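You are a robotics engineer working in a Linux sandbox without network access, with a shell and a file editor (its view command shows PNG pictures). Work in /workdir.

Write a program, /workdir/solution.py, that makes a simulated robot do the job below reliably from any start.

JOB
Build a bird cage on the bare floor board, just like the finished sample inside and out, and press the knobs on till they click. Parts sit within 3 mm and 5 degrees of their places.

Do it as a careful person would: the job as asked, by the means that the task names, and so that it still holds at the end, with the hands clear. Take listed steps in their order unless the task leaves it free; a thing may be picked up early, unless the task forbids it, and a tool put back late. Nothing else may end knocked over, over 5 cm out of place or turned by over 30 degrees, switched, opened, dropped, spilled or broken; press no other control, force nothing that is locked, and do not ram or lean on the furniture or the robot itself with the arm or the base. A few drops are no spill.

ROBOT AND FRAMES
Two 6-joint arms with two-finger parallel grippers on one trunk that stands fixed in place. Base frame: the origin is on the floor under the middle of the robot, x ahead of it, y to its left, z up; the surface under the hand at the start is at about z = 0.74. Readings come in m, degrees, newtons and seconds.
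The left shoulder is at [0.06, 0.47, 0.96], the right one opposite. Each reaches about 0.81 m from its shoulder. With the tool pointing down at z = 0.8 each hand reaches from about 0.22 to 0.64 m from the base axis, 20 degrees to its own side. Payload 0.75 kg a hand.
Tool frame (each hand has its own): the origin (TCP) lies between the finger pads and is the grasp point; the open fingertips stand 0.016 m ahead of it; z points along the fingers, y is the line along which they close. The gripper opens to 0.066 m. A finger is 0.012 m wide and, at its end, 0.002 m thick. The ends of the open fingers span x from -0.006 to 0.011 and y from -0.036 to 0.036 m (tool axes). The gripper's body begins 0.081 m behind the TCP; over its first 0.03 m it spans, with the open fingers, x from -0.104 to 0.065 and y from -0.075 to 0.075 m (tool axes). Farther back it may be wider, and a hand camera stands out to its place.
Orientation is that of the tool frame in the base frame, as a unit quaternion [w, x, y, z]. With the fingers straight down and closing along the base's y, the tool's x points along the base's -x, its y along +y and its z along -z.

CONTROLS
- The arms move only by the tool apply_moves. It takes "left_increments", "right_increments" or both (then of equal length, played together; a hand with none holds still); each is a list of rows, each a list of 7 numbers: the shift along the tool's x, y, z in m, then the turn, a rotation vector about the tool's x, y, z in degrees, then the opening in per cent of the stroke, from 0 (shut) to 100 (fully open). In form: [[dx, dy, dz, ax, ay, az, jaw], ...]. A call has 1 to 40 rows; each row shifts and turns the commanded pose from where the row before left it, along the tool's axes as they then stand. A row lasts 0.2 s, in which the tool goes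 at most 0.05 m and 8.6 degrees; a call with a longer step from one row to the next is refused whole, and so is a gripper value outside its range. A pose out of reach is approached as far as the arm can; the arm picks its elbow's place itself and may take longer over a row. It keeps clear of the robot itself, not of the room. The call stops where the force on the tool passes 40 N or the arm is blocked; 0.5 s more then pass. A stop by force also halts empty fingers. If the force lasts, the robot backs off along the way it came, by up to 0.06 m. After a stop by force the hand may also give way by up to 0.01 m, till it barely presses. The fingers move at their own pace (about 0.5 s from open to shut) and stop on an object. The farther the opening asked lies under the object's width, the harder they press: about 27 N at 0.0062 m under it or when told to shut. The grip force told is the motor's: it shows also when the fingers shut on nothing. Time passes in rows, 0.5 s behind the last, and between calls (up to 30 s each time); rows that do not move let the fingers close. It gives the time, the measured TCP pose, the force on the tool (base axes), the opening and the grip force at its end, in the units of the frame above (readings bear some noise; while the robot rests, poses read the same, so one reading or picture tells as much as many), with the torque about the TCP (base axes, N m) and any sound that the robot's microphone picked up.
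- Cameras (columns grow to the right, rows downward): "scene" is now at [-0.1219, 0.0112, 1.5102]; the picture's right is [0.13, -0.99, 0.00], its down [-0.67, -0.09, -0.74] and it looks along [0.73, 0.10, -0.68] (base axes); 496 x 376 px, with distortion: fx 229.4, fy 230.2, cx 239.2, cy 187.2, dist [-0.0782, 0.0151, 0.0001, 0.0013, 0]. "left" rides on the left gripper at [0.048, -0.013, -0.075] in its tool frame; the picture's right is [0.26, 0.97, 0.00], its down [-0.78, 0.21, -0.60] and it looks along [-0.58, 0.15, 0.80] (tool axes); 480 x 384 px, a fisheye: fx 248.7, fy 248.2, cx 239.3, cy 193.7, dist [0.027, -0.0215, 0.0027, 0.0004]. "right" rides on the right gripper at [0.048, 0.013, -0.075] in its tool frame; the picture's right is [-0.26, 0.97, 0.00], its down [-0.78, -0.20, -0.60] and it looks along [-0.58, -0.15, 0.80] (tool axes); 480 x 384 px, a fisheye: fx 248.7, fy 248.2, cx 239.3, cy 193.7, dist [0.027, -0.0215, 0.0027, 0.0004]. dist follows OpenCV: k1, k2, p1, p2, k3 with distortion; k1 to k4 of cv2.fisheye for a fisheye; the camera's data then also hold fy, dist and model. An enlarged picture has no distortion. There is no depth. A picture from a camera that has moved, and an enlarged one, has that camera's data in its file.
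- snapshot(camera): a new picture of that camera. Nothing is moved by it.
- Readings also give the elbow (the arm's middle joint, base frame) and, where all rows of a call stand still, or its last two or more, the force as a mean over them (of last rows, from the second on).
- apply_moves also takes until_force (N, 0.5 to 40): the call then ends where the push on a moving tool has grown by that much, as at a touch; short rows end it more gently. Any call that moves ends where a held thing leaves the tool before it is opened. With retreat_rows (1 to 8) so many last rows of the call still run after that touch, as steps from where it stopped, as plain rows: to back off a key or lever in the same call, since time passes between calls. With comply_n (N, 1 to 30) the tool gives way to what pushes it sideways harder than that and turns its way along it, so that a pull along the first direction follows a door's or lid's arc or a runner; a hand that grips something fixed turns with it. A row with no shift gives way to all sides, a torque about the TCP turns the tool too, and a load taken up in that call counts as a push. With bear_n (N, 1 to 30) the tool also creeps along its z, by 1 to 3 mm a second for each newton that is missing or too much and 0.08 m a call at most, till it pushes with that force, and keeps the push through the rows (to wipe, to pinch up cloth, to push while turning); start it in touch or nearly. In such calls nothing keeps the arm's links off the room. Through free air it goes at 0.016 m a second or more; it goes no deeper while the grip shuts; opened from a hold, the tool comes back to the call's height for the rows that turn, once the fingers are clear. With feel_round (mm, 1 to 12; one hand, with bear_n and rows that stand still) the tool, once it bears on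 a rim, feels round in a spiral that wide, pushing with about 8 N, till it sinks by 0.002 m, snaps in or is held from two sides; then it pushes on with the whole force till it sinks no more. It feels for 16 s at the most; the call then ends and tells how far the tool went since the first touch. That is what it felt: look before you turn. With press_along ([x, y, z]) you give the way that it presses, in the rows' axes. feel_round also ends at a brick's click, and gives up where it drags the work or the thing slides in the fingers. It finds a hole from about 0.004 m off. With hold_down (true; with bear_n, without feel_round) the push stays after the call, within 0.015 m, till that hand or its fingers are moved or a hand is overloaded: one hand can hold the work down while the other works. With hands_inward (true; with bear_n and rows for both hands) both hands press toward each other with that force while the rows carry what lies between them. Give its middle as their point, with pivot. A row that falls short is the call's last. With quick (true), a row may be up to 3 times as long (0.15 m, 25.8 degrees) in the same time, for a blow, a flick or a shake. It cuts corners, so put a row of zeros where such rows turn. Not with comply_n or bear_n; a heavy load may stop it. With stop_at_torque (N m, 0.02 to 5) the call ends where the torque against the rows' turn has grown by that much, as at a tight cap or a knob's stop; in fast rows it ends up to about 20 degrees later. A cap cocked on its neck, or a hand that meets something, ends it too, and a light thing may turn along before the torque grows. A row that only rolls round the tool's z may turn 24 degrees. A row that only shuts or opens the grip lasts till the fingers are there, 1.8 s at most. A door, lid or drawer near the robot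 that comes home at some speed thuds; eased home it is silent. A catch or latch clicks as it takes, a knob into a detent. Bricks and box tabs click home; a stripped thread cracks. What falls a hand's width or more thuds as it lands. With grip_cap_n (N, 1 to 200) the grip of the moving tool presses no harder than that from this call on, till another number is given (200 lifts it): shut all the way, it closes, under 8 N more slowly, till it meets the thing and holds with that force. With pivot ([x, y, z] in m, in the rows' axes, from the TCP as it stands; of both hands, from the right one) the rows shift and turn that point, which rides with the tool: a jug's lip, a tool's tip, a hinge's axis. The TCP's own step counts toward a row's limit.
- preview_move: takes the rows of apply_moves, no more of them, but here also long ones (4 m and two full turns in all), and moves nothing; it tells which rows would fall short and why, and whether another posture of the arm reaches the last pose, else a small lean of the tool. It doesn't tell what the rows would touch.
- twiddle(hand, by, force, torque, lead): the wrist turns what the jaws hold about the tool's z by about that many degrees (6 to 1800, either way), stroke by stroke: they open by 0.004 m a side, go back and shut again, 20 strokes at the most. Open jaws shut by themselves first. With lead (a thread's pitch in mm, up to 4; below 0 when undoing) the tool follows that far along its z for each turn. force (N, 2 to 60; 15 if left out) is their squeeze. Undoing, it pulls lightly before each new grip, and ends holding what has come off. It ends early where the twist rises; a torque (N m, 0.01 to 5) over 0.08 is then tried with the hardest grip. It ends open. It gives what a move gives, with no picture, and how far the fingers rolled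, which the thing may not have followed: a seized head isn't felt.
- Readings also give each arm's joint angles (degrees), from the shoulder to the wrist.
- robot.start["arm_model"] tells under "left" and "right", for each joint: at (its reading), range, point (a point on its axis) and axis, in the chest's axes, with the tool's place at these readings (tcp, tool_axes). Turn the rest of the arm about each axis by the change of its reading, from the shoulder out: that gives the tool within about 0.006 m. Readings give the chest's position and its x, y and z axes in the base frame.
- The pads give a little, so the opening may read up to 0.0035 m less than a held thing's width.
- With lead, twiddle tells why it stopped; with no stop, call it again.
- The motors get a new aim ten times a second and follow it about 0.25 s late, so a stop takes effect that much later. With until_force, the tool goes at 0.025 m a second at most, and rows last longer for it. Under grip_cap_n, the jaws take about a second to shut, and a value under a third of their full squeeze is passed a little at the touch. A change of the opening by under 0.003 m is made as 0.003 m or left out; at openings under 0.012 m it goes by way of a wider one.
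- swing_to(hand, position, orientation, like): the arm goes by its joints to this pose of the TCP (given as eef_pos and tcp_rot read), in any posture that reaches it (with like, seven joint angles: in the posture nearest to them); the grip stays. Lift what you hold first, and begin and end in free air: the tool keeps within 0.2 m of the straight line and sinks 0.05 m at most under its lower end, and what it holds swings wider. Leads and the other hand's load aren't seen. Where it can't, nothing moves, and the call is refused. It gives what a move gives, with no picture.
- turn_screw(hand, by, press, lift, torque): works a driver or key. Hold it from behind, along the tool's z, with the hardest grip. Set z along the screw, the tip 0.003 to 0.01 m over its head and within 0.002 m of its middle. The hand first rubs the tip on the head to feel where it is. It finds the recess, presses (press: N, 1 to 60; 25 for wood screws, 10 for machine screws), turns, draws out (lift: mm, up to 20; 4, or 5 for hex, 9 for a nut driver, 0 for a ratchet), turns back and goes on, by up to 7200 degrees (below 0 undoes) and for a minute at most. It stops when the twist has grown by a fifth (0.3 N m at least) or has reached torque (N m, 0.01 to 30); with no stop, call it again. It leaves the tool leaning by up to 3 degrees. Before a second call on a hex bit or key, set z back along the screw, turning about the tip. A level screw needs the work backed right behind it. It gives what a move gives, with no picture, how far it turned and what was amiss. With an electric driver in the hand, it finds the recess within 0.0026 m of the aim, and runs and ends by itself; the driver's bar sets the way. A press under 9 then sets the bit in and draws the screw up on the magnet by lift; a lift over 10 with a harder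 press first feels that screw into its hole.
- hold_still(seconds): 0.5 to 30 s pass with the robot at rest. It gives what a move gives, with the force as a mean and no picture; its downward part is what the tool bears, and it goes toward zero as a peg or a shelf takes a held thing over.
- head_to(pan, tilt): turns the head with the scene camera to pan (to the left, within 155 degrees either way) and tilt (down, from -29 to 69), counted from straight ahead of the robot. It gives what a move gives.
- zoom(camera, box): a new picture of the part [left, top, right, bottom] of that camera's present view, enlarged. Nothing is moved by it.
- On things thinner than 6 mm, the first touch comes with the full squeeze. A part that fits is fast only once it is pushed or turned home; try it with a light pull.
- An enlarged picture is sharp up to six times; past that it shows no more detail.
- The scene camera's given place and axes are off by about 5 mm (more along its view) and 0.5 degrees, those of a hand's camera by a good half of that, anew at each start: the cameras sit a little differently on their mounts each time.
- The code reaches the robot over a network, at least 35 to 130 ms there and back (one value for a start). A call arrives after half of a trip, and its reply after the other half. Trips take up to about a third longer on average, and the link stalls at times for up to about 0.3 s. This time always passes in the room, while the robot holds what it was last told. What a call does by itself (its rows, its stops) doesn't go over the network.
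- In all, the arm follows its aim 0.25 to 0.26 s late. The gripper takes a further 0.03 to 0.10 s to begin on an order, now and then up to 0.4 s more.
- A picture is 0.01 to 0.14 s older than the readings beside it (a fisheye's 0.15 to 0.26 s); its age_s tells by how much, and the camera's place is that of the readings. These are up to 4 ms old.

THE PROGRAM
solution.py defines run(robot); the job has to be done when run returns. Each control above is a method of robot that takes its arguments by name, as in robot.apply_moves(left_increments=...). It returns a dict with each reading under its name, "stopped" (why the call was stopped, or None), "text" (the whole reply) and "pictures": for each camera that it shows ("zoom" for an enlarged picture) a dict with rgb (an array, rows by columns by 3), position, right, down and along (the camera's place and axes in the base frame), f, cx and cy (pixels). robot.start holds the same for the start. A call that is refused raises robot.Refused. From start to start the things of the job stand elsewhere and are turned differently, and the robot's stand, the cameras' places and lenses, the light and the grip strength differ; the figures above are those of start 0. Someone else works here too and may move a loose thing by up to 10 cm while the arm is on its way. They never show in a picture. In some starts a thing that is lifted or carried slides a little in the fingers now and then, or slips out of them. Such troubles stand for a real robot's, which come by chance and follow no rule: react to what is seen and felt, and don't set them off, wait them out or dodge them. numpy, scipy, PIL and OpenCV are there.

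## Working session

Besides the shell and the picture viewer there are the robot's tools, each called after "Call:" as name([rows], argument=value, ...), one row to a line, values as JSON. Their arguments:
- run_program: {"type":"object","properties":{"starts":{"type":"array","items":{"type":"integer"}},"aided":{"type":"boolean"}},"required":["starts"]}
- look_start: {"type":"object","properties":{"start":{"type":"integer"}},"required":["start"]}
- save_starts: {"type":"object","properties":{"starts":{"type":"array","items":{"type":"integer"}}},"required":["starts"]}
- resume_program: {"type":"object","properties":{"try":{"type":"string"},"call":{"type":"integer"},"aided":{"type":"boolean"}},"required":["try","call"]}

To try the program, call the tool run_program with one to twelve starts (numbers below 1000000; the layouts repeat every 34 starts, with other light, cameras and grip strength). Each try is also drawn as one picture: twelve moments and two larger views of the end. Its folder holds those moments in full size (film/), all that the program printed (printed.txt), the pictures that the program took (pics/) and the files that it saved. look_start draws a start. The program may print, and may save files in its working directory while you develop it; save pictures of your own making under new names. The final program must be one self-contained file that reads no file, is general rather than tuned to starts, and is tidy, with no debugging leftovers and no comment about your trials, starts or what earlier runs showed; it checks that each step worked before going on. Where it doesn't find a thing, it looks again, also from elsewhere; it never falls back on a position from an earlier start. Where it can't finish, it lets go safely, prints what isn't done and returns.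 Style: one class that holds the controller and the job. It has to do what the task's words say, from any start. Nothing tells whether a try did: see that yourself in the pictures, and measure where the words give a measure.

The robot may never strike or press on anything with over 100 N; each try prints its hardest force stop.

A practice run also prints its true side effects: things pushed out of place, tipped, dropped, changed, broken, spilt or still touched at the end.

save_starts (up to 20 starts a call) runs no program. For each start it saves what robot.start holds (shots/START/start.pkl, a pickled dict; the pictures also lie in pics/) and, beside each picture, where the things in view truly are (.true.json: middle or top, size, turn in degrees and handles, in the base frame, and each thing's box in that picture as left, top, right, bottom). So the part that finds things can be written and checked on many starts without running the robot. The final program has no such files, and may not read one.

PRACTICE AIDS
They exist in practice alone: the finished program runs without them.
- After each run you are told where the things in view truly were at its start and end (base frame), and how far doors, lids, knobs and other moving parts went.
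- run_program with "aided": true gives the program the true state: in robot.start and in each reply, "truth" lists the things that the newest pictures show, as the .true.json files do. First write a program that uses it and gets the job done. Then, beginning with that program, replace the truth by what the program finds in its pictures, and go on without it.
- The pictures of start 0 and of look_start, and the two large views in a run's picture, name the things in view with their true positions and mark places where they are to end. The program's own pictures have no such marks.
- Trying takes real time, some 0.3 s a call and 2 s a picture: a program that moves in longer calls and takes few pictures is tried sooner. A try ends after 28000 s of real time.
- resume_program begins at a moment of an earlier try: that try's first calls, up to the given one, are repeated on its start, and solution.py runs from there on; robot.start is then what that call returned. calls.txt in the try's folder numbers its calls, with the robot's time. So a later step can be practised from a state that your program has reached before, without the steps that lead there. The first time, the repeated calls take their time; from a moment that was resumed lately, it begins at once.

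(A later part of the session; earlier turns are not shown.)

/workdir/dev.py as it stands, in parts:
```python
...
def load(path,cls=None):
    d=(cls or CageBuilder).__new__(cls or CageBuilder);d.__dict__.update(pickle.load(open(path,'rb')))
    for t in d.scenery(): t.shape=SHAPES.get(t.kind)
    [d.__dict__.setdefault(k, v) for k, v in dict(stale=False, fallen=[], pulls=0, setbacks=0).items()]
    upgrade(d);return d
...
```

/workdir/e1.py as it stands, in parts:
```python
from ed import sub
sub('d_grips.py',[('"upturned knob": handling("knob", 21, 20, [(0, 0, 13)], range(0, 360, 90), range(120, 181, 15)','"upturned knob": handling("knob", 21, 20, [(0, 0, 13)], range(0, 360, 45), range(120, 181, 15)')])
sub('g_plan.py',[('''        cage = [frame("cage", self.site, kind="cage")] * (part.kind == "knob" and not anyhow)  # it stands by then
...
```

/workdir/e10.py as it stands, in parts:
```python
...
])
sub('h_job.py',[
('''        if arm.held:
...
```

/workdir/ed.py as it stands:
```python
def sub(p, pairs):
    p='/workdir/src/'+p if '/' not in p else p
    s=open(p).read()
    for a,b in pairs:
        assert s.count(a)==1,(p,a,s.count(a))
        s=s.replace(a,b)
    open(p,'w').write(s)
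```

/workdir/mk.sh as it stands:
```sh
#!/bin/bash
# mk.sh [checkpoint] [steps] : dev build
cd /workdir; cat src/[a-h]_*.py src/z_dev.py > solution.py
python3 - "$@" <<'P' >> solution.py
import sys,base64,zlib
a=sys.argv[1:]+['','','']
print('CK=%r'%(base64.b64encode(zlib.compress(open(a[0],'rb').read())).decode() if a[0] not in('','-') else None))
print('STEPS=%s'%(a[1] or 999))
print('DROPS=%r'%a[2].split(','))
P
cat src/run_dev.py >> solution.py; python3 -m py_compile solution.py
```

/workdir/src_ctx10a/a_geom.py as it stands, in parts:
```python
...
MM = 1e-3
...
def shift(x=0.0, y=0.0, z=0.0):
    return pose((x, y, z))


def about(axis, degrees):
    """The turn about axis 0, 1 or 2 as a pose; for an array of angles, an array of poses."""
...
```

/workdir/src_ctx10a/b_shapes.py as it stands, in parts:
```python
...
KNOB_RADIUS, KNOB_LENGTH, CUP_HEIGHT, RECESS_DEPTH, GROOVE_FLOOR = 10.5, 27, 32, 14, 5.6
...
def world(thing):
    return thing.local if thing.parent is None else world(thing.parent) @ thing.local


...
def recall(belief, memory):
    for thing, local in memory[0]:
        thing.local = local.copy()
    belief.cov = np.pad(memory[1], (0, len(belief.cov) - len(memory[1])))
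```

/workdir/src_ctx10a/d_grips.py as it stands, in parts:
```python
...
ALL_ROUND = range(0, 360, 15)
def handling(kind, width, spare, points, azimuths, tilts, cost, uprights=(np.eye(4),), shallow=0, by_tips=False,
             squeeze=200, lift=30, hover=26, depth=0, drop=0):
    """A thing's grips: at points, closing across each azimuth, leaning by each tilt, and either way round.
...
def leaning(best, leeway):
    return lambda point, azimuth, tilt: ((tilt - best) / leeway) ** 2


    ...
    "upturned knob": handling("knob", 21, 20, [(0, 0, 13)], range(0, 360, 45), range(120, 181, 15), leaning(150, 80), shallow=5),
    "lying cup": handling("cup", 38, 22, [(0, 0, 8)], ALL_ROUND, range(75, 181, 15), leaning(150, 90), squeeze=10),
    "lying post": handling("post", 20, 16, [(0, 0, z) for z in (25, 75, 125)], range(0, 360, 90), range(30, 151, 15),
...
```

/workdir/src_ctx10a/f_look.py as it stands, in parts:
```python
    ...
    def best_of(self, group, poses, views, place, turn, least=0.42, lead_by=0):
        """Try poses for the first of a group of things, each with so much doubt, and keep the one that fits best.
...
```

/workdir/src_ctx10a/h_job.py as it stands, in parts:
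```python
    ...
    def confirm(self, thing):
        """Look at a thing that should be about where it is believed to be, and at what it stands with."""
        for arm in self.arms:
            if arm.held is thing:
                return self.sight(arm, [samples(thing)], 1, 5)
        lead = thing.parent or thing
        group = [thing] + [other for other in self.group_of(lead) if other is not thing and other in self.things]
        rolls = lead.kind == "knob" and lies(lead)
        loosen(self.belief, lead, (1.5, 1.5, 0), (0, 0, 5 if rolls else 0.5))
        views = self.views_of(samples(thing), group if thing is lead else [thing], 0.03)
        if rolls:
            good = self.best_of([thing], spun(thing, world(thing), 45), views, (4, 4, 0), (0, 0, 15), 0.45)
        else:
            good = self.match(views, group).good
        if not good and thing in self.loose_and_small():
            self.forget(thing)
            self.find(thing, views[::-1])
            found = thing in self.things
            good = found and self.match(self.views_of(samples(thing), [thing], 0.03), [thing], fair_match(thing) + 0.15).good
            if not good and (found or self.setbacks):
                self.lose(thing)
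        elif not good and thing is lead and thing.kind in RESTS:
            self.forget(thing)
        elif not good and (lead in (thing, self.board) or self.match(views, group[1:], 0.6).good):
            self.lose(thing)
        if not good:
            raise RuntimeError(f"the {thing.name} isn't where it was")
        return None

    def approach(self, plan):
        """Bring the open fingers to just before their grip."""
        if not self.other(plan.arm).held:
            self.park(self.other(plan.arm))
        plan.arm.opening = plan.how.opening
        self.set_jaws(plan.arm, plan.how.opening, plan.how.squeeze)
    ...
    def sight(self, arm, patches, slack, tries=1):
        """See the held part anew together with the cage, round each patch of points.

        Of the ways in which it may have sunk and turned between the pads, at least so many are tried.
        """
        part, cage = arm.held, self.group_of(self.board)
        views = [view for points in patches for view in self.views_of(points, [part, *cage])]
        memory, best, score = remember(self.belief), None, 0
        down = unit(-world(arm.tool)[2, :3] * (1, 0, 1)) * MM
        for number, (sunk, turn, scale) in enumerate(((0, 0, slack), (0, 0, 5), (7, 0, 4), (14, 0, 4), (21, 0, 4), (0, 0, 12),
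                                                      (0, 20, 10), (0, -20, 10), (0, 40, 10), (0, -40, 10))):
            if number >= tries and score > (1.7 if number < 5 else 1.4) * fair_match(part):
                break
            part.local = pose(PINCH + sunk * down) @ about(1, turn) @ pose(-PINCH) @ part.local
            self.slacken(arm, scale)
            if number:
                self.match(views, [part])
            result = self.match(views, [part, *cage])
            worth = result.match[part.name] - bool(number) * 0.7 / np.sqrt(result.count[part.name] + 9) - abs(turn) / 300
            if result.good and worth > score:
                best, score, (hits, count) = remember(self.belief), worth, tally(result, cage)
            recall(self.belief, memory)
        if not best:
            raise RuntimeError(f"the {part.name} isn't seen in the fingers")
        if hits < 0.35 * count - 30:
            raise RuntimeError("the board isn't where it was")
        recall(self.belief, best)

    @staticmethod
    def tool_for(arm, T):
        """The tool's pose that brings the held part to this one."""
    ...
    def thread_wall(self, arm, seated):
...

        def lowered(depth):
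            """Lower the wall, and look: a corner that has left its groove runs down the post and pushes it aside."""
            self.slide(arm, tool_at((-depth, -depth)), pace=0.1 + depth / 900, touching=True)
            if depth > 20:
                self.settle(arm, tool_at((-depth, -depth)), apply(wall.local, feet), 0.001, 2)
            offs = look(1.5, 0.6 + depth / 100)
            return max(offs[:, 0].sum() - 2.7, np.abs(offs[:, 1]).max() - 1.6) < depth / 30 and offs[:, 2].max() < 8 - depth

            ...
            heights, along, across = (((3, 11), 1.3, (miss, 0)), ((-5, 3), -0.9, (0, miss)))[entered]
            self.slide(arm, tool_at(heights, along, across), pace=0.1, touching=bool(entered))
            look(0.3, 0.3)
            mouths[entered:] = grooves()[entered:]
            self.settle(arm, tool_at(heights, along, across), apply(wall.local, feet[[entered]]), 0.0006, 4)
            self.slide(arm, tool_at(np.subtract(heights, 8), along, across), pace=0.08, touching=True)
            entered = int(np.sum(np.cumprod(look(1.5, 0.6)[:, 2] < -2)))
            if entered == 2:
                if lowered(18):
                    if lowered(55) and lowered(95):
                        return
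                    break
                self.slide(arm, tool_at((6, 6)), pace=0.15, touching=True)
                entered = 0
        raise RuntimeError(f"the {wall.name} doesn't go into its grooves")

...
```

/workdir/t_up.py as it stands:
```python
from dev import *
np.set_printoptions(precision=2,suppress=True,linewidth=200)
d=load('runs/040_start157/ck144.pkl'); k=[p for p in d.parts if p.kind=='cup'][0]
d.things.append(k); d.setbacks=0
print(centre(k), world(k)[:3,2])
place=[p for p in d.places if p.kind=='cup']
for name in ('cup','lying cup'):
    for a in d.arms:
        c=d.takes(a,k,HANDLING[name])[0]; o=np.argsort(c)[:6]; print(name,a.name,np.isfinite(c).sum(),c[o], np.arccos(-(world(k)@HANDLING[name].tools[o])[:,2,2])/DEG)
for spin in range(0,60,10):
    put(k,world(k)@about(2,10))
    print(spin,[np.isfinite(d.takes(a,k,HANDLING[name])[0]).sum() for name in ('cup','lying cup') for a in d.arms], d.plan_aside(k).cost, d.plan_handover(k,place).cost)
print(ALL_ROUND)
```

```bash
cd /workdir && python3 - <<'P'
import glob,re,numpy as np
rows=[]
for f in sorted(glob.glob('runs/036_start*/printed.txt')+glob.glob('runs/040_start*/printed.txt')):
    L=[l for l in open(f) if 'match' not in l and 'audit' not in l and 'best_of' not in l and l.strip()]
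    for i,l in enumerate(L):
        if l.startswith('   corners'):
            v=[float(x) for x in re.findall(r'-?\d+\.\d*',l)]
            if v[2]<-80:
                nxt=' '.join(x.strip()[:60] for x in L[i+1:i+4])
                lean=[x for x in L[i+1:i+5] if 'leans' in x]
                lean=max(abs(float(x)) for x in re.findall(r'-?\d+\.\d*',lean[0])) if lean else -1
                rows.append((max(v[0]+v[3]-2.7,max(abs(v[1]),abs(v[4]))-1.6),f[-15:-12],v[0]+v[6],v[3]-v[8],v[1]+v[7],v[4]+v[9],lean,'REJ' if "doesn't" in L[i+1] else 'STUCK' if "isn't" in L[i+1] else 'straighten' if 'straighten' in nxt else ''))
rows.sort(reverse=True)
print(len(rows))
for r in rows[:26]: print('%.1f %s feet along %.1f %.1f across %.1f %.1f lean after %.1f %s'%r)
print([r[-1] for r in rows[26:] if r[-1]])
P
```

```text
98
4.0 159 feet along 0.1 1.1 across -0.2 -0.3 lean after 0.3 REJ
3.7 163 feet along -1.7 3.1 across -0.5 0.5 lean after 0.5 REJ
3.7 158 feet along 0.8 0.8 across -1.9 -1.7 lean after 0.5 REJ
3.7 160 feet along -0.6 1.9 across 0.8 1.1 lean after 4.1 REJ
3.5 176 feet along 1.7 -0.6 across -0.4 -0.0 lean after 0.7 REJ
2.6 154 feet along -1.6 2.4 across -0.2 -0.4 lean after 0.4 
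2.2 173 feet along 0.7 0.7 across 0.7 -0.0 lean after 0.5 
2.0 159 feet along 3.3 -1.8 across 0.4 0.9 lean after 0.4 
1.8 158 feet along 1.4 -0.5 across -0.4 0.4 lean after -1.0 STUCK
1.5 165 feet along -1.5 2.4 across -1.1 -0.0 lean after 1.5 
1.2 173 feet along 1.7 -1.3 across 0.2 -0.3 lean after 0.9 
1.1 176 feet along 0.4 -0.5 across -0.3 -1.0 lean after 0.7 
0.9 155 feet along -0.7 2.0 across 0.0 0.3 lean after 0.5 
0.7 160 feet along 0.3 1.0 across -0.0 0.6 lean after 0.3 
0.5 170 feet along -1.0 2.6 across -0.3 -0.7 lean after 0.9 
0.5 185 feet along -1.1 2.1 across -0.4 -0.2 lean after 0.6 
0.3 164 feet along 2.0 -0.8 across -0.1 0.1 lean after 0.9 
0.3 163 feet along 1.7 -0.8 across 0.2 -0.7 lean after 0.5 
0.1 164 feet along -0.3 1.4 across 0.2 -0.2 lean after 0.4 
-0.0 185 feet along 1.1 -0.3 across -0.1 -0.3 lean after 0.6 
-0.2 160 feet along -0.9 1.7 across 0.7 1.0 lean after 0.5 
-0.2 159 feet along -0.7 2.1 across -0.0 0.2 lean after 1.0 
-0.2 181 feet along 1.6 -1.3 across -0.2 -0.8 lean after 1.2 
-0.2 160 feet along -1.0 1.5 across 0.2 -0.2 lean after 0.5 
-0.3 156 feet along 0.8 0.6 across -0.7 -0.0 lean after 0.4 
-0.3 178 feet along 1.2 -0.3 across 1.0 1.3 lean after 0.4 
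[]
```

```bash
cd /workdir && python3 - <<'P'
from ed import sub
sub('h_job.py',[('''        if not good:
            raise RuntimeError(f"the {thing.name} isn't where it was")
        return None
''','''        if not good:
            raise RuntimeError(f"the {thing.name} isn't where it was")
        return self.tell_ends(thing, views)

    def tell_ends(self, part, views):
        """After a mishap, check which end of the cup is the open one: its outline is the same either way."""
        if part.kind == "cup" and self.setbacks:
            self.best_of([part], [world(part), world(part) @ shift(z=CUP_HEIGHT * MM) @ about(1, 180)], views, 0.5, 0.5, 0.2)
'''),
('''            raise RuntimeError("the board isn't where it was")
        recall(self.belief, best)
''','''            raise RuntimeError("the board isn't where it was")
        recall(self.belief, best)
        if tries > 1:
            self.tell_ends(part, views)
'''),
('''        def lowered(depth):
''','''        def lowered(depth, leeway):
'''),
("np.abs(offs[:, 1]).max() - 1.6) < depth / 30 and","np.abs(offs[:, 1]).max() - 1.6) < leeway and"),
('''                if lowered(18):
                    if lowered(55) and lowered(95):
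''','''                if lowered(18, 0.6):
                    if lowered(55, 1.8) and (lowered(95, 0.8) or lowered(95, 2.8)):
'''),
])
sub('d_grips.py',[('''"lying cup": handling("cup", 38, 22, [(0, 0, 8)], ALL_ROUND, range(75, 181, 15), leaning(150, 90), squeeze=10),''',
'''"lying cup": handling("cup", 38, 12, [(0, 0, 8)], ALL_ROUND, range(45, 181, 15), leaning(150, 90), shallow=4, squeeze=10),''')])
P
python3 t_up.py; python3 t_cup2.py 0 1 2 3 4 7 8 9 15 19 23 31 2>&1 | cut -c1-170
```

```text
[ 0.47 -0.09  0.76] [ 0.86 -0.5   0.02]
cup left 0 [inf inf inf inf inf inf] [89.11 74.11 74.11 59.12 59.12 44.12]
cup right 0 [inf inf inf inf inf inf] [89.11 74.11 74.11 59.12 59.12 44.12]
lying cup left 0 [inf inf inf inf inf inf] [44.12 44.12 29.13 29.13 14.16 14.16]
lying cup right 21 [1.18 1.28 1.34 1.42 1.49 1.53] [16.26 16.26  1.52  1.52 22.59 22.59]
0 [np.int64(0), np.int64(0), np.int64(1), np.int64(15)] inf 3.5911629905963514
10 [np.int64(0), np.int64(2), np.int64(0), np.int64(15)] 5.761411115301202 3.771222406161769
20 [np.int64(0), np.int64(0), np.int64(0), np.int64(21)] inf 4.343066994413139
30 [np.int64(0), np.int64(0), np.int64(1), np.int64(15)] inf 3.861776372614167
40 [np.int64(0), np.int64(2), np.int64(0), np.int64(15)] 5.24709083427274 4.050658622158066
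50 [np.int64(0), np.int64(0), np.int64(0), np.int64(21)] inf 4.347774077452026
range(0, 360, 15)
 0 165 lies [ 0.55 -0.45] OK f0 3s ~ cupR4.6 cupL0.0 cupL1.8 | 
 1 160 lies [0.41 0.55] OK f0 8s > knob1L3.0 > knob4L5.1 ~ cupL5.1 cupR0.0 cupR2.0 | 
 2 165 upturned [ 0.53 -0.5 ] OK f0 4s ~ cupR3.8 cupL0.0 cupL2.0 | 
 3 164 recess [ 0.51 -0.02] OK f0 4s ~ cupR6.3 cupL0.0 cupL2.3 | 
 4 163 lies [ 0.31 -0.14] OK f0 5s ~ cupR3.5 cupL0.0 cupL1.2 | 
 7 166 recess [0.41 0.04] OK f0 6s > knob2R3.4 ~ cupR5.4 cupL0.0 cupL1.2 | 
 8 163 lies [ 0.29 -0.18] OK f0 4s ~ cupR4.4 cupL0.0 cupL1.2 | 
 9 160 lies [0.4  0.45] OK f0 7s > knob1L2.9 > knob4L5.1 ~ cupL4.4 cupR0.0 cupR2.0 | 
15 166 recess [0.41 0.04] OK f0 6s > knob2R3.4 ~ cupR5.4 cupL0.0 cupL1.2 | 
19 162 recess [0.38 0.  ] OK f0 5s ~ cupR5.4 cupL0.0 cupL1.8 | 
23 155 recess [0.33 0.  ] OK f0 5s ~ cupR4.5 cupL0.0 cupL1.2 | 
31 161 recess [0.43 0.07] OK f0 4s ~ cupL5.4 cupR0.0 cupR2.2 | 
```

```bash
cd /workdir && ./mk.sh runs/040_start157/ck124.pkl 7
```

```text
(no output)
```

Call:
resume_program(try="040_start157", call=124)

```text
start 157: the program ran to its end; ended at 591 s after 199 calls; force stops 0; side effects: none; picture: runs/041_start157/film.png
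truly, at the start (base frame, m): cage floor board middle [0.495, 0.043, 0.75], turned 162.0 degrees; cage post middle [0.329, -0.293, 0.84], turned -74.0 degrees; cage post middle [0.342, -0.341, 0.84], turned -74.0 degrees; cage post middle [0.356, -0.389, 0.84], turned -74.0 degrees; cage post middle [0.369, -0.438, 0.84], turned -74.0 degrees; short cage wall middle [0.378, 0.328, 0.822], turned -90.0 degrees; short cage wall middle [0.448, 0.328, 0.822], turned -90.0 degrees; cage door wall middle [0.518, 0.328, 0.822], turned -90.0 degrees; long cage wall middle [0.588, 0.327, 0.822], turned -90.0 degrees; bird perch middle [0.315, -0.245, 0.788], turned -74.0 degrees; seed cup middle [0.442, -0.145, 0.756], turned -105.0 degrees; cage roof middle [0.58, -0.386, 0.76], turned -129.0 degrees; corner knob middle [0.301, 0.005, 0.75], turned 134.0 degrees; corner knob middle [0.291, 0.104, 0.75], turned -175.0 degrees; corner knob middle [0.288, -0.045, 0.75], turned 30.0 degrees; corner knob middle [0.52, -0.136, 0.75], turned 107.0 degrees
truly, at the end (base frame, m): cage floor board middle [0.393, 0.066, 0.75], turned 166.0 degrees; cage post middle [0.512, 0.097, 0.84], turned 76.0 degrees; cage post middle [0.342, -0.342, 0.84], turned -75.0 degrees; cage post middle [0.27, 0.017, 0.84], turned -15.0 degrees; cage post middle [0.479, -0.035, 0.84], turned 76.0 degrees; short cage wall middle [0.378, 0.328, 0.822], turned -90.0 degrees; short cage wall middle [0.448, 0.328, 0.822], turned -90.0 degrees; cage door wall middle [0.518, 0.328, 0.822], turned -90.0 degrees; long cage wall middle [0.588, 0.327, 0.822], turned -90.0 degrees; bird perch middle [0.435, 0.046, 0.788], turned 166.0 degrees; seed cup middle [0.341, 0.07, 0.762], turned 144.0 degrees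; cage roof middle [0.58, -0.386, 0.76], turned -129.0 degrees; corner knob middle [0.454, -0.276, 0.75], turned -96.0 degrees; corner knob middle [0.38, 0.506, 0.75], turned 78.0 degrees; corner knob middle [0.326, -0.137, 0.75], turned 77.0 degrees; corner knob middle [0.52, -0.136, 0.75], turned 107.0 degrees
ved [0. 0. 0.] [0. 0. 0.] 0.1s
  [178@319] match right+right BAD post 5/postR:0.21/410 board:0.60/52 perch 1/postR:0.80/37 all 0.41 strain 2.2 moved [0. 0. 0.] [0. 0. 0.] 0.2s
  [179@319] match right+right BAD post 5/postR:0.18/593 all 0.18 strain 2.0 moved [0. 0. 0.] [0. 0. 0.] 0.1s
  [180@319] match right+right BAD post 5/postR:0.14/577 board:0.68/66 perch 1/postR:0.78/37 all 0.33 strain 1.4 moved [0. 0. 0.] [0. 0. 0.] 0.2s
   plug off -8.0 [-1.85  1.13  4.99] [-0.1   0.39  0.02] tool [-1.56 -0.74 -1.02]
  [181@323] match right ok post 5/postR:0.73/223 board:0.93/152 perch 1/postR:0.38/5 all 0.79 strain 0.9 moved [ 0.05 -0.17 -0.  ] [-0.06 -0.12  0.14] 0.1s
END 5 clicked 0 fails 2 cpu 69
```

```bash
cd /workdir && grep "^==\|^the\|^no \|^there\|^END\|best_of.*cup\|plug" runs/041_start157/printed.txt | cut -c1-150; ./mk.sh runs/040_start157/ck213.pkl 5
```

```text
  [40@133] best_of scene+right cup n=40 worth 128.03 at [469.14 -93.03 759.43] -103 2.9s
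== @133 [40] fallen cup [469.14 -93.03 759.43] up [-1.   -0.07  0.02]
== @133 t=263 aside cup right cost 6.5 tilt 31 to [ 473.12 -180.24  740.  ]
  [42@137] best_of scene+right cup n=2 worth 194.93 at [469.76 -93.36 758.45] -87 0.1s
  [44@147] best_of right cup n=2 worth 78.53 at [ 472.11 -179.2   757.03] 119 0.1s
== @150 t=295 pass cup right cost 3.1 tilt 30 to [ 321.63   33.18 1144.72]
  [46@153] best_of right cup n=2 worth 254.58 at [ 469.78 -177.64  756.15] -61 0.1s
the cup has moved
== @157 t=316 fit cup right cost 2.2 tilt 15 to [351.77  65.48 746.  ]
  [48@161] best_of scene+right cup n=2 worth 208.09 at [ 470.58 -177.59  756.21] -61 0.1s
  [58@169] best_of scene+left+right cup n=2 worth 246.56 at [351.46  64.46 803.79] -134 0.2s
   plug off -7.2 [ 0.21 -0.17  6.78] [-0.04  0.08 -0.  ] tool [-0.28 -0.08 -0.21]
== @185 t=356 fit post 2/postR right cost 0.8 tilt 60 to [523.82  93.24 760.  ]
   plug off -8.7 [0.4  0.59 4.21] [-0.08 -0.72  0.23] tool [-1.03 -1.04 -1.9 ]
== @222 t=421 fit post 4/postR right cost 0.3 tilt 15 to [281.4   13.99 760.  ]
   plug off -7.2 [ 0.31 -2.44  5.65] [-0.5  -0.61  0.92] tool [-1.45 -1.   -0.41]
== @259 t=488 fit perch 1/postR right cost 0.4 tilt 30 to [446.06  41.93 760.  ]
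   plug off -6.6 [0.59 0.42 6.33] [0.02 0.24 0.22] tool [-0.88 -0.19  0.34]
== @298 t=540 fit post 5/postR right cost 0.2 tilt 30 to [490.43 -39.02 760.  ]
   plug off -8.0 [-1.85  1.13  4.99] [-0.1   0.39  0.02] tool [-1.56 -0.74 -1.02]
END 5 clicked 0 fails 2 cpu 69
```

Call:
resume_program(try="040_start157", call=213)

```text
start 157: the program ran to its end; ended at 657 s after 150 calls; force stops 0; side effects: none; picture: runs/042_start157/film.png
truly, at the start (base frame, m): cage floor board middle [0.495, 0.043, 0.75], turned 162.0 degrees; cage post middle [0.329, -0.293, 0.84], turned -74.0 degrees; cage post middle [0.342, -0.341, 0.84], turned -74.0 degrees; cage post middle [0.356, -0.389, 0.84], turned -74.0 degrees; cage post middle [0.369, -0.438, 0.84], turned -74.0 degrees; short cage wall middle [0.378, 0.328, 0.822], turned -90.0 degrees; short cage wall middle [0.448, 0.328, 0.822], turned -90.0 degrees; cage door wall middle [0.518, 0.328, 0.822], turned -90.0 degrees; long cage wall middle [0.588, 0.327, 0.822], turned -90.0 degrees; bird perch middle [0.315, -0.245, 0.788], turned -74.0 degrees; seed cup middle [0.442, -0.145, 0.756], turned -105.0 degrees; cage roof middle [0.58, -0.386, 0.76], turned -129.0 degrees; corner knob middle [0.301, 0.005, 0.75], turned 134.0 degrees; corner knob middle [0.291, 0.104, 0.75], turned -175.0 degrees; corner knob middle [0.288, -0.045, 0.75], turned 30.0 degrees; corner knob middle [0.52, -0.136, 0.75], turned 107.0 degrees
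truly, at the end (base frame, m): cage floor board middle [0.394, 0.065, 0.75], turned 166.0 degrees; cage post middle [0.512, 0.097, 0.84], turned 76.0 degrees; cage post middle [0.342, -0.341, 0.84], turned -74.0 degrees; cage post middle [0.27, 0.016, 0.84], turned -14.0 degrees; cage post middle [0.369, -0.438, 0.84], turned -74.0 degrees; short cage wall middle [0.378, 0.328, 0.822], turned -90.0 degrees; short cage wall middle [0.448, 0.328, 0.822], turned -90.0 degrees; cage door wall middle [0.518, 0.328, 0.822], turned -90.0 degrees; long cage wall middle [0.588, 0.327, 0.822], turned -90.0 degrees; bird perch middle [0.315, -0.245, 0.788], turned -74.0 degrees; seed cup middle [0.341, 0.069, 0.762], turned -121.0 degrees; cage roof middle [0.58, -0.386, 0.76], turned -129.0 degrees; corner knob middle [0.38, 0.506, 0.75], turned 78.0 degrees; corner knob middle [0.326, -0.137, 0.75], turned 77.0 degrees; corner knob middle [0.52, -0.136, 0.75], turned 107.0 degrees; wall stand middle [0.483, 0.328, 0.755], turned -90.0 degrees
ard:0.89/731 post 2/postR:0.00/0 all 0.64 strain 3.2 moved [ 0.04  0.12 -0.18] [-0.03  0.01  0.08] 0.3s
  [178@357] match left+right+scene+left+right ok post 4/postR:0.41/807 all 0.40 strain 1.0 moved [1.12 1.59 0.06] [ 0.46 -0.4   0.15] 0.2s
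  [179@357] match left+right+scene+left+right ok post 4/postR:0.41/799 board:0.89/734 post 2/postR:0.00/0 all 0.64 strain 3.1 moved [ 0.04  0.1  -0.18] [-0.05  0.01  0.09] 0.3s
   plug off -8.5 [-0.38 -0.57  4.39] [ 0.45 -0.44 -0.33] tool [-1.78 -1.21 -1.65]
  [180@363] match scene+left+right ok post 4/postR:0.74/627 board:0.92/487 post 2/postR:0.00/0 all 0.80 strain 1.7 moved [-0.23 -0.44 -0.01] [ 0.08 -0.05  0.05] 0.2s
END 3 clicked 0 fails 6 cpu 39
```

```bash
cd /workdir && grep "^==\|^the\|^no \|^there\|^END\|best_of.*cup\|plug" runs/042_start157/printed.txt | cut -c1-150
```

```text
  [103@222] best_of scene+right cup n=49 worth 186.79 at [454.07 -85.03 755.72] 1 2.8s
== @222 [103] fallen cup [454.07 -85.03 755.72] up [0.01 0.01 1.  ]
== @222 t=432 fit cup right cost 2.0 tilt 16 to [351.86  65.77 746.  ]
  [105@226] best_of scene+right cup n=2 worth 182.68 at [453.84 -84.88 755.96] 1 0.1s
the fingers don't get round the cup
== @236 t=455 fit cup right cost 2.0 tilt 15 to [351.86  65.85 746.  ]
  [107@240] best_of scene+right cup n=2 worth 187.59 at [453.96 -84.79 756.03] 1 0.1s
the fingers don't get round the cup
== @250 t=478 fit cup right cost 2.7 tilt 15 to [351.87  65.93 746.  ]
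  [109@254] best_of scene+right cup n=2 worth 342.97 at [453.93 -85.4  755.94] 1 0.1s
  [119@265] best_of scene+left+right cup n=2 worth 313.42 at [351.65  65.84 797.71] -14 0.2s
   plug off -8.1 [ 0.17 -0.87  5.77] [ 0.07 -0.21 -0.03] tool [-0.16 -0.89 -1.23]
== @285 t=519 fit post 2/postR right cost 0.8 tilt 60 to [524.11  93.24 760.  ]
   plug off -12.8 [-0.29  0.58  0.12] [-0.49 -0.51  0.21] tool [-2.   -1.02 -5.95]
== @325 t=592 fit post 4/postR right cost 0.3 tilt 15 to [281.89  13.72 760.  ]
   plug off -8.5 [-0.38 -0.57  4.39] [ 0.45 -0.44 -0.33] tool [-1.78 -1.21 -1.65]
END 3 clicked 0 fails 6 cpu 39
```

```bash
cd /workdir && grep -v "audit\|^ *$\|\[g@" runs/042_start157/printed.txt | head -24 | cut -c1-170; sed -n 118,122p runs/042_start157/calls.txt | cut -c1-200;  python3 - <<'P'
from dev import *
L=pickle.load(open('runs/042_start157/drives.pkl','rb'))
np.set_printoptions(precision=2,suppress=True,linewidth=200)
for e in L[:22]:
    print(e['call'],e['arm'],len(e['path']),e['j1']-e['path'][-1],e['stopped'],e['f'])
P
```

```text
  [103@222] best_of scene+right cup n=49 worth 186.79 at [454.07 -85.03 755.72] 1 2.8s
== @222 [103] fallen cup [454.07 -85.03 755.72] up [0.01 0.01 1.  ]
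== @222 t=432 fit cup right cost 2.0 tilt 16 to [351.86  65.77 746.  ]
  [104@226] match scene+right ok cup:0.71/367 all 0.70 strain 0.8 moved [-0.23  0.14  0.19] [-0.13 -0.01  0.06] 0.1s
  [105@226] best_of scene+right cup n=2 worth 182.68 at [453.84 -84.88 755.96] 1 0.1s
the fingers don't get round the cup
== @236 t=455 fit cup right cost 2.0 tilt 15 to [351.86  65.85 746.  ]
  [106@240] match scene+right ok cup:0.72/359 all 0.71 strain 0.7 moved [0.11 0.14 0.04] [-0.04  0.03 -0.  ] 0.1s
  [107@240] best_of scene+right cup n=2 worth 187.59 at [453.96 -84.79 756.03] 1 0.1s
the fingers don't get round the cup
== @250 t=478 fit cup right cost 2.7 tilt 15 to [351.87  65.93 746.  ]
  [108@254] match scene+right ok cup:0.87/510 all 0.86 strain 1.3 moved [-0.03 -0.69 -0.05] [-0.01  0.11  0.01] 0.1s
  [109@254] best_of scene+right cup n=2 worth 342.97 at [453.93 -85.4  755.94] 1 0.1s
   jaws @259 0 -> 37.2
  [110@265] match scene+left+right ok cup:0.66/688 board:0.88/700 all 0.77 strain 2.4 moved [0.18 1.61 0.1 ] [-0.05 -0.22 -0.02] 0.2s
  [111@265] match scene+left+right ok cup:0.64/679 all 0.64 strain 2.0 moved [0.25 1.55 0.3 ] [-0.07 -0.16  0.01] 0.1s
  [112@265] match scene+left+right ok cup:0.66/686 board:0.88/700 all 0.77 strain 1.3 moved [-0.06  0.16 -0.2 ] [ 0.03 -0.06 -0.05] 0.2s
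  [113@265] match scene+left+right ok cup:0.65/679 all 0.65 strain 3.5 moved [0.26 1.46 7.27] [-0.15 -0.1   0.01] 0.1s
  [114@265] match scene+left+right ok cup:0.66/688 board:0.88/698 all 0.77 strain 1.3 moved [-0.05  0.19 -0.18] [ 0.04 -0.07 -0.05] 0.2s
  [115@265] match scene+left+right BAD cup:0.15/885 all 0.15 strain 2.1 moved [0. 0. 0.] [0. 0. 0.] 0.1s
  [116@265] match scene+left+right BAD cup:0.10/873 board:0.83/696 all 0.42 strain 1.7 moved [0. 0. 0.] [0. 0. 0.] 0.2s
  [117@265] match scene+left+right BAD cup:0.11/859 all 0.10 strain 0.5 moved [0. 0. 0.] [0. 0. 0.] 0.1s
  [118@265] match scene+left+right BAD cup:0.12/861 board:0.83/671 all 0.43 strain 1.5 moved [0. 0. 0.] [0. 0. 0.] 0.2s
  [119@265] best_of scene+left+right cup n=2 worth 313.42 at [351.65  65.84 797.71] -14 0.2s
118 242.6 s apply_moves
119 244.4 s apply_moves
120 247.6 s apply_moves
121 249.2 s apply_moves
122 251.0 s apply_moves
218 right 19 [-0.11  1.24 -0.46  0.42  0.28 -0.1 ] False [-4.7, -4.2, 3.7]
224 right 7 [-0.14  1.19  0.14  0.34  0.06 -0.29] False [-9.0, -9.3, 3.0]
227 right 5 [-0.08  0.98  0.49  0.67 -0.6  -0.57] False [-8.8, -8.0, 5.3]
228 right 6 [ 0.02  0.93  0.12  0.54  0.01 -0.59] False [3.2, 2.8, -7.4]
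229 right 6 [ 0.03  0.89  0.09  0.29 -0.23 -0.57] False [3.2, 2.6, -5.7]
230 right 5 [ 0.04  0.84  0.07  0.16 -0.13 -0.07] False [2.5, 3.2, -5.4]
232 right 6 [ 0.03  1.04  0.12  0.5  -0.88 -0.27] False [9.8, 8.7, -7.4]
233 right 22 [ 1.56  1.41 -0.7  -0.63 -0.25  1.51] False [8.6, -0.9, 4.8]
238 right 21 [ 0.1   1.14 -0.06  0.53 -0.54 -0.08] False [-9.3, -8.1, 3.3]
241 right 5 [ 0.02  1.03  0.14  0.6  -0.92 -0.26] False [-8.7, -8.4, 4.1]
242 right 5 [ 0.02  0.92 -0.19 -0.01 -0.41  0.  ] False [4.0, 4.1, -7.1]
243 right 4 [-0.01  0.78  0.2  -0.11 -0.69  0.01] False [8.7, 8.8, -7.9]
244 right 5 [ 0.03  0.74 -0.18  0.08 -0.47 -0.08] False [0.3, 0.1, -6.8]
246 right 6 [ 0.    0.7   0.06  0.04 -0.89 -0.03] False [11.0, 11.5, -6.7]
247 right 22 [ 1.6   1.64 -1.73 -0.58  0.42  1.59] False [7.7, -0.2, 5.0]
252 right 21 [-0.09  0.95 -0.16  0.4  -0.41 -0.92] False [-9.3, -9.2, 2.3]
255 right 5 [-0.09  0.84 -0.07  0.41 -0.47 -0.63] False [-10.1, -7.6, 4.4]
256 right 4 [ 0.01  0.46 -0.06  0.31 -0.59 -0.52] False [13.4, 10.3, -6.6]
257 right 3 [-0.03  0.39 -0.06  0.32 -0.61 -0.52] False [14.5, 11.2, -6.5]
258 right 3 [-0.    0.2   0.12  0.33 -0.63 -0.51] False [14.5, 11.2, -6.9]
260 right 6 [-0.03  0.23  0.26 -0.12 -0.54 -0.04] False [5.2, 2.9, -7.8]
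261 right 11 [-0.04  0.56 -0.08 -0.06  0.2  -0.33] False [-6.2, -10.1, 1.7]
```

```bash
cd /workdir && rm -rf src_ctx10b && cp -r src src_ctx10b && ./mk.sh - 999 2
```

```text
(no output)
```

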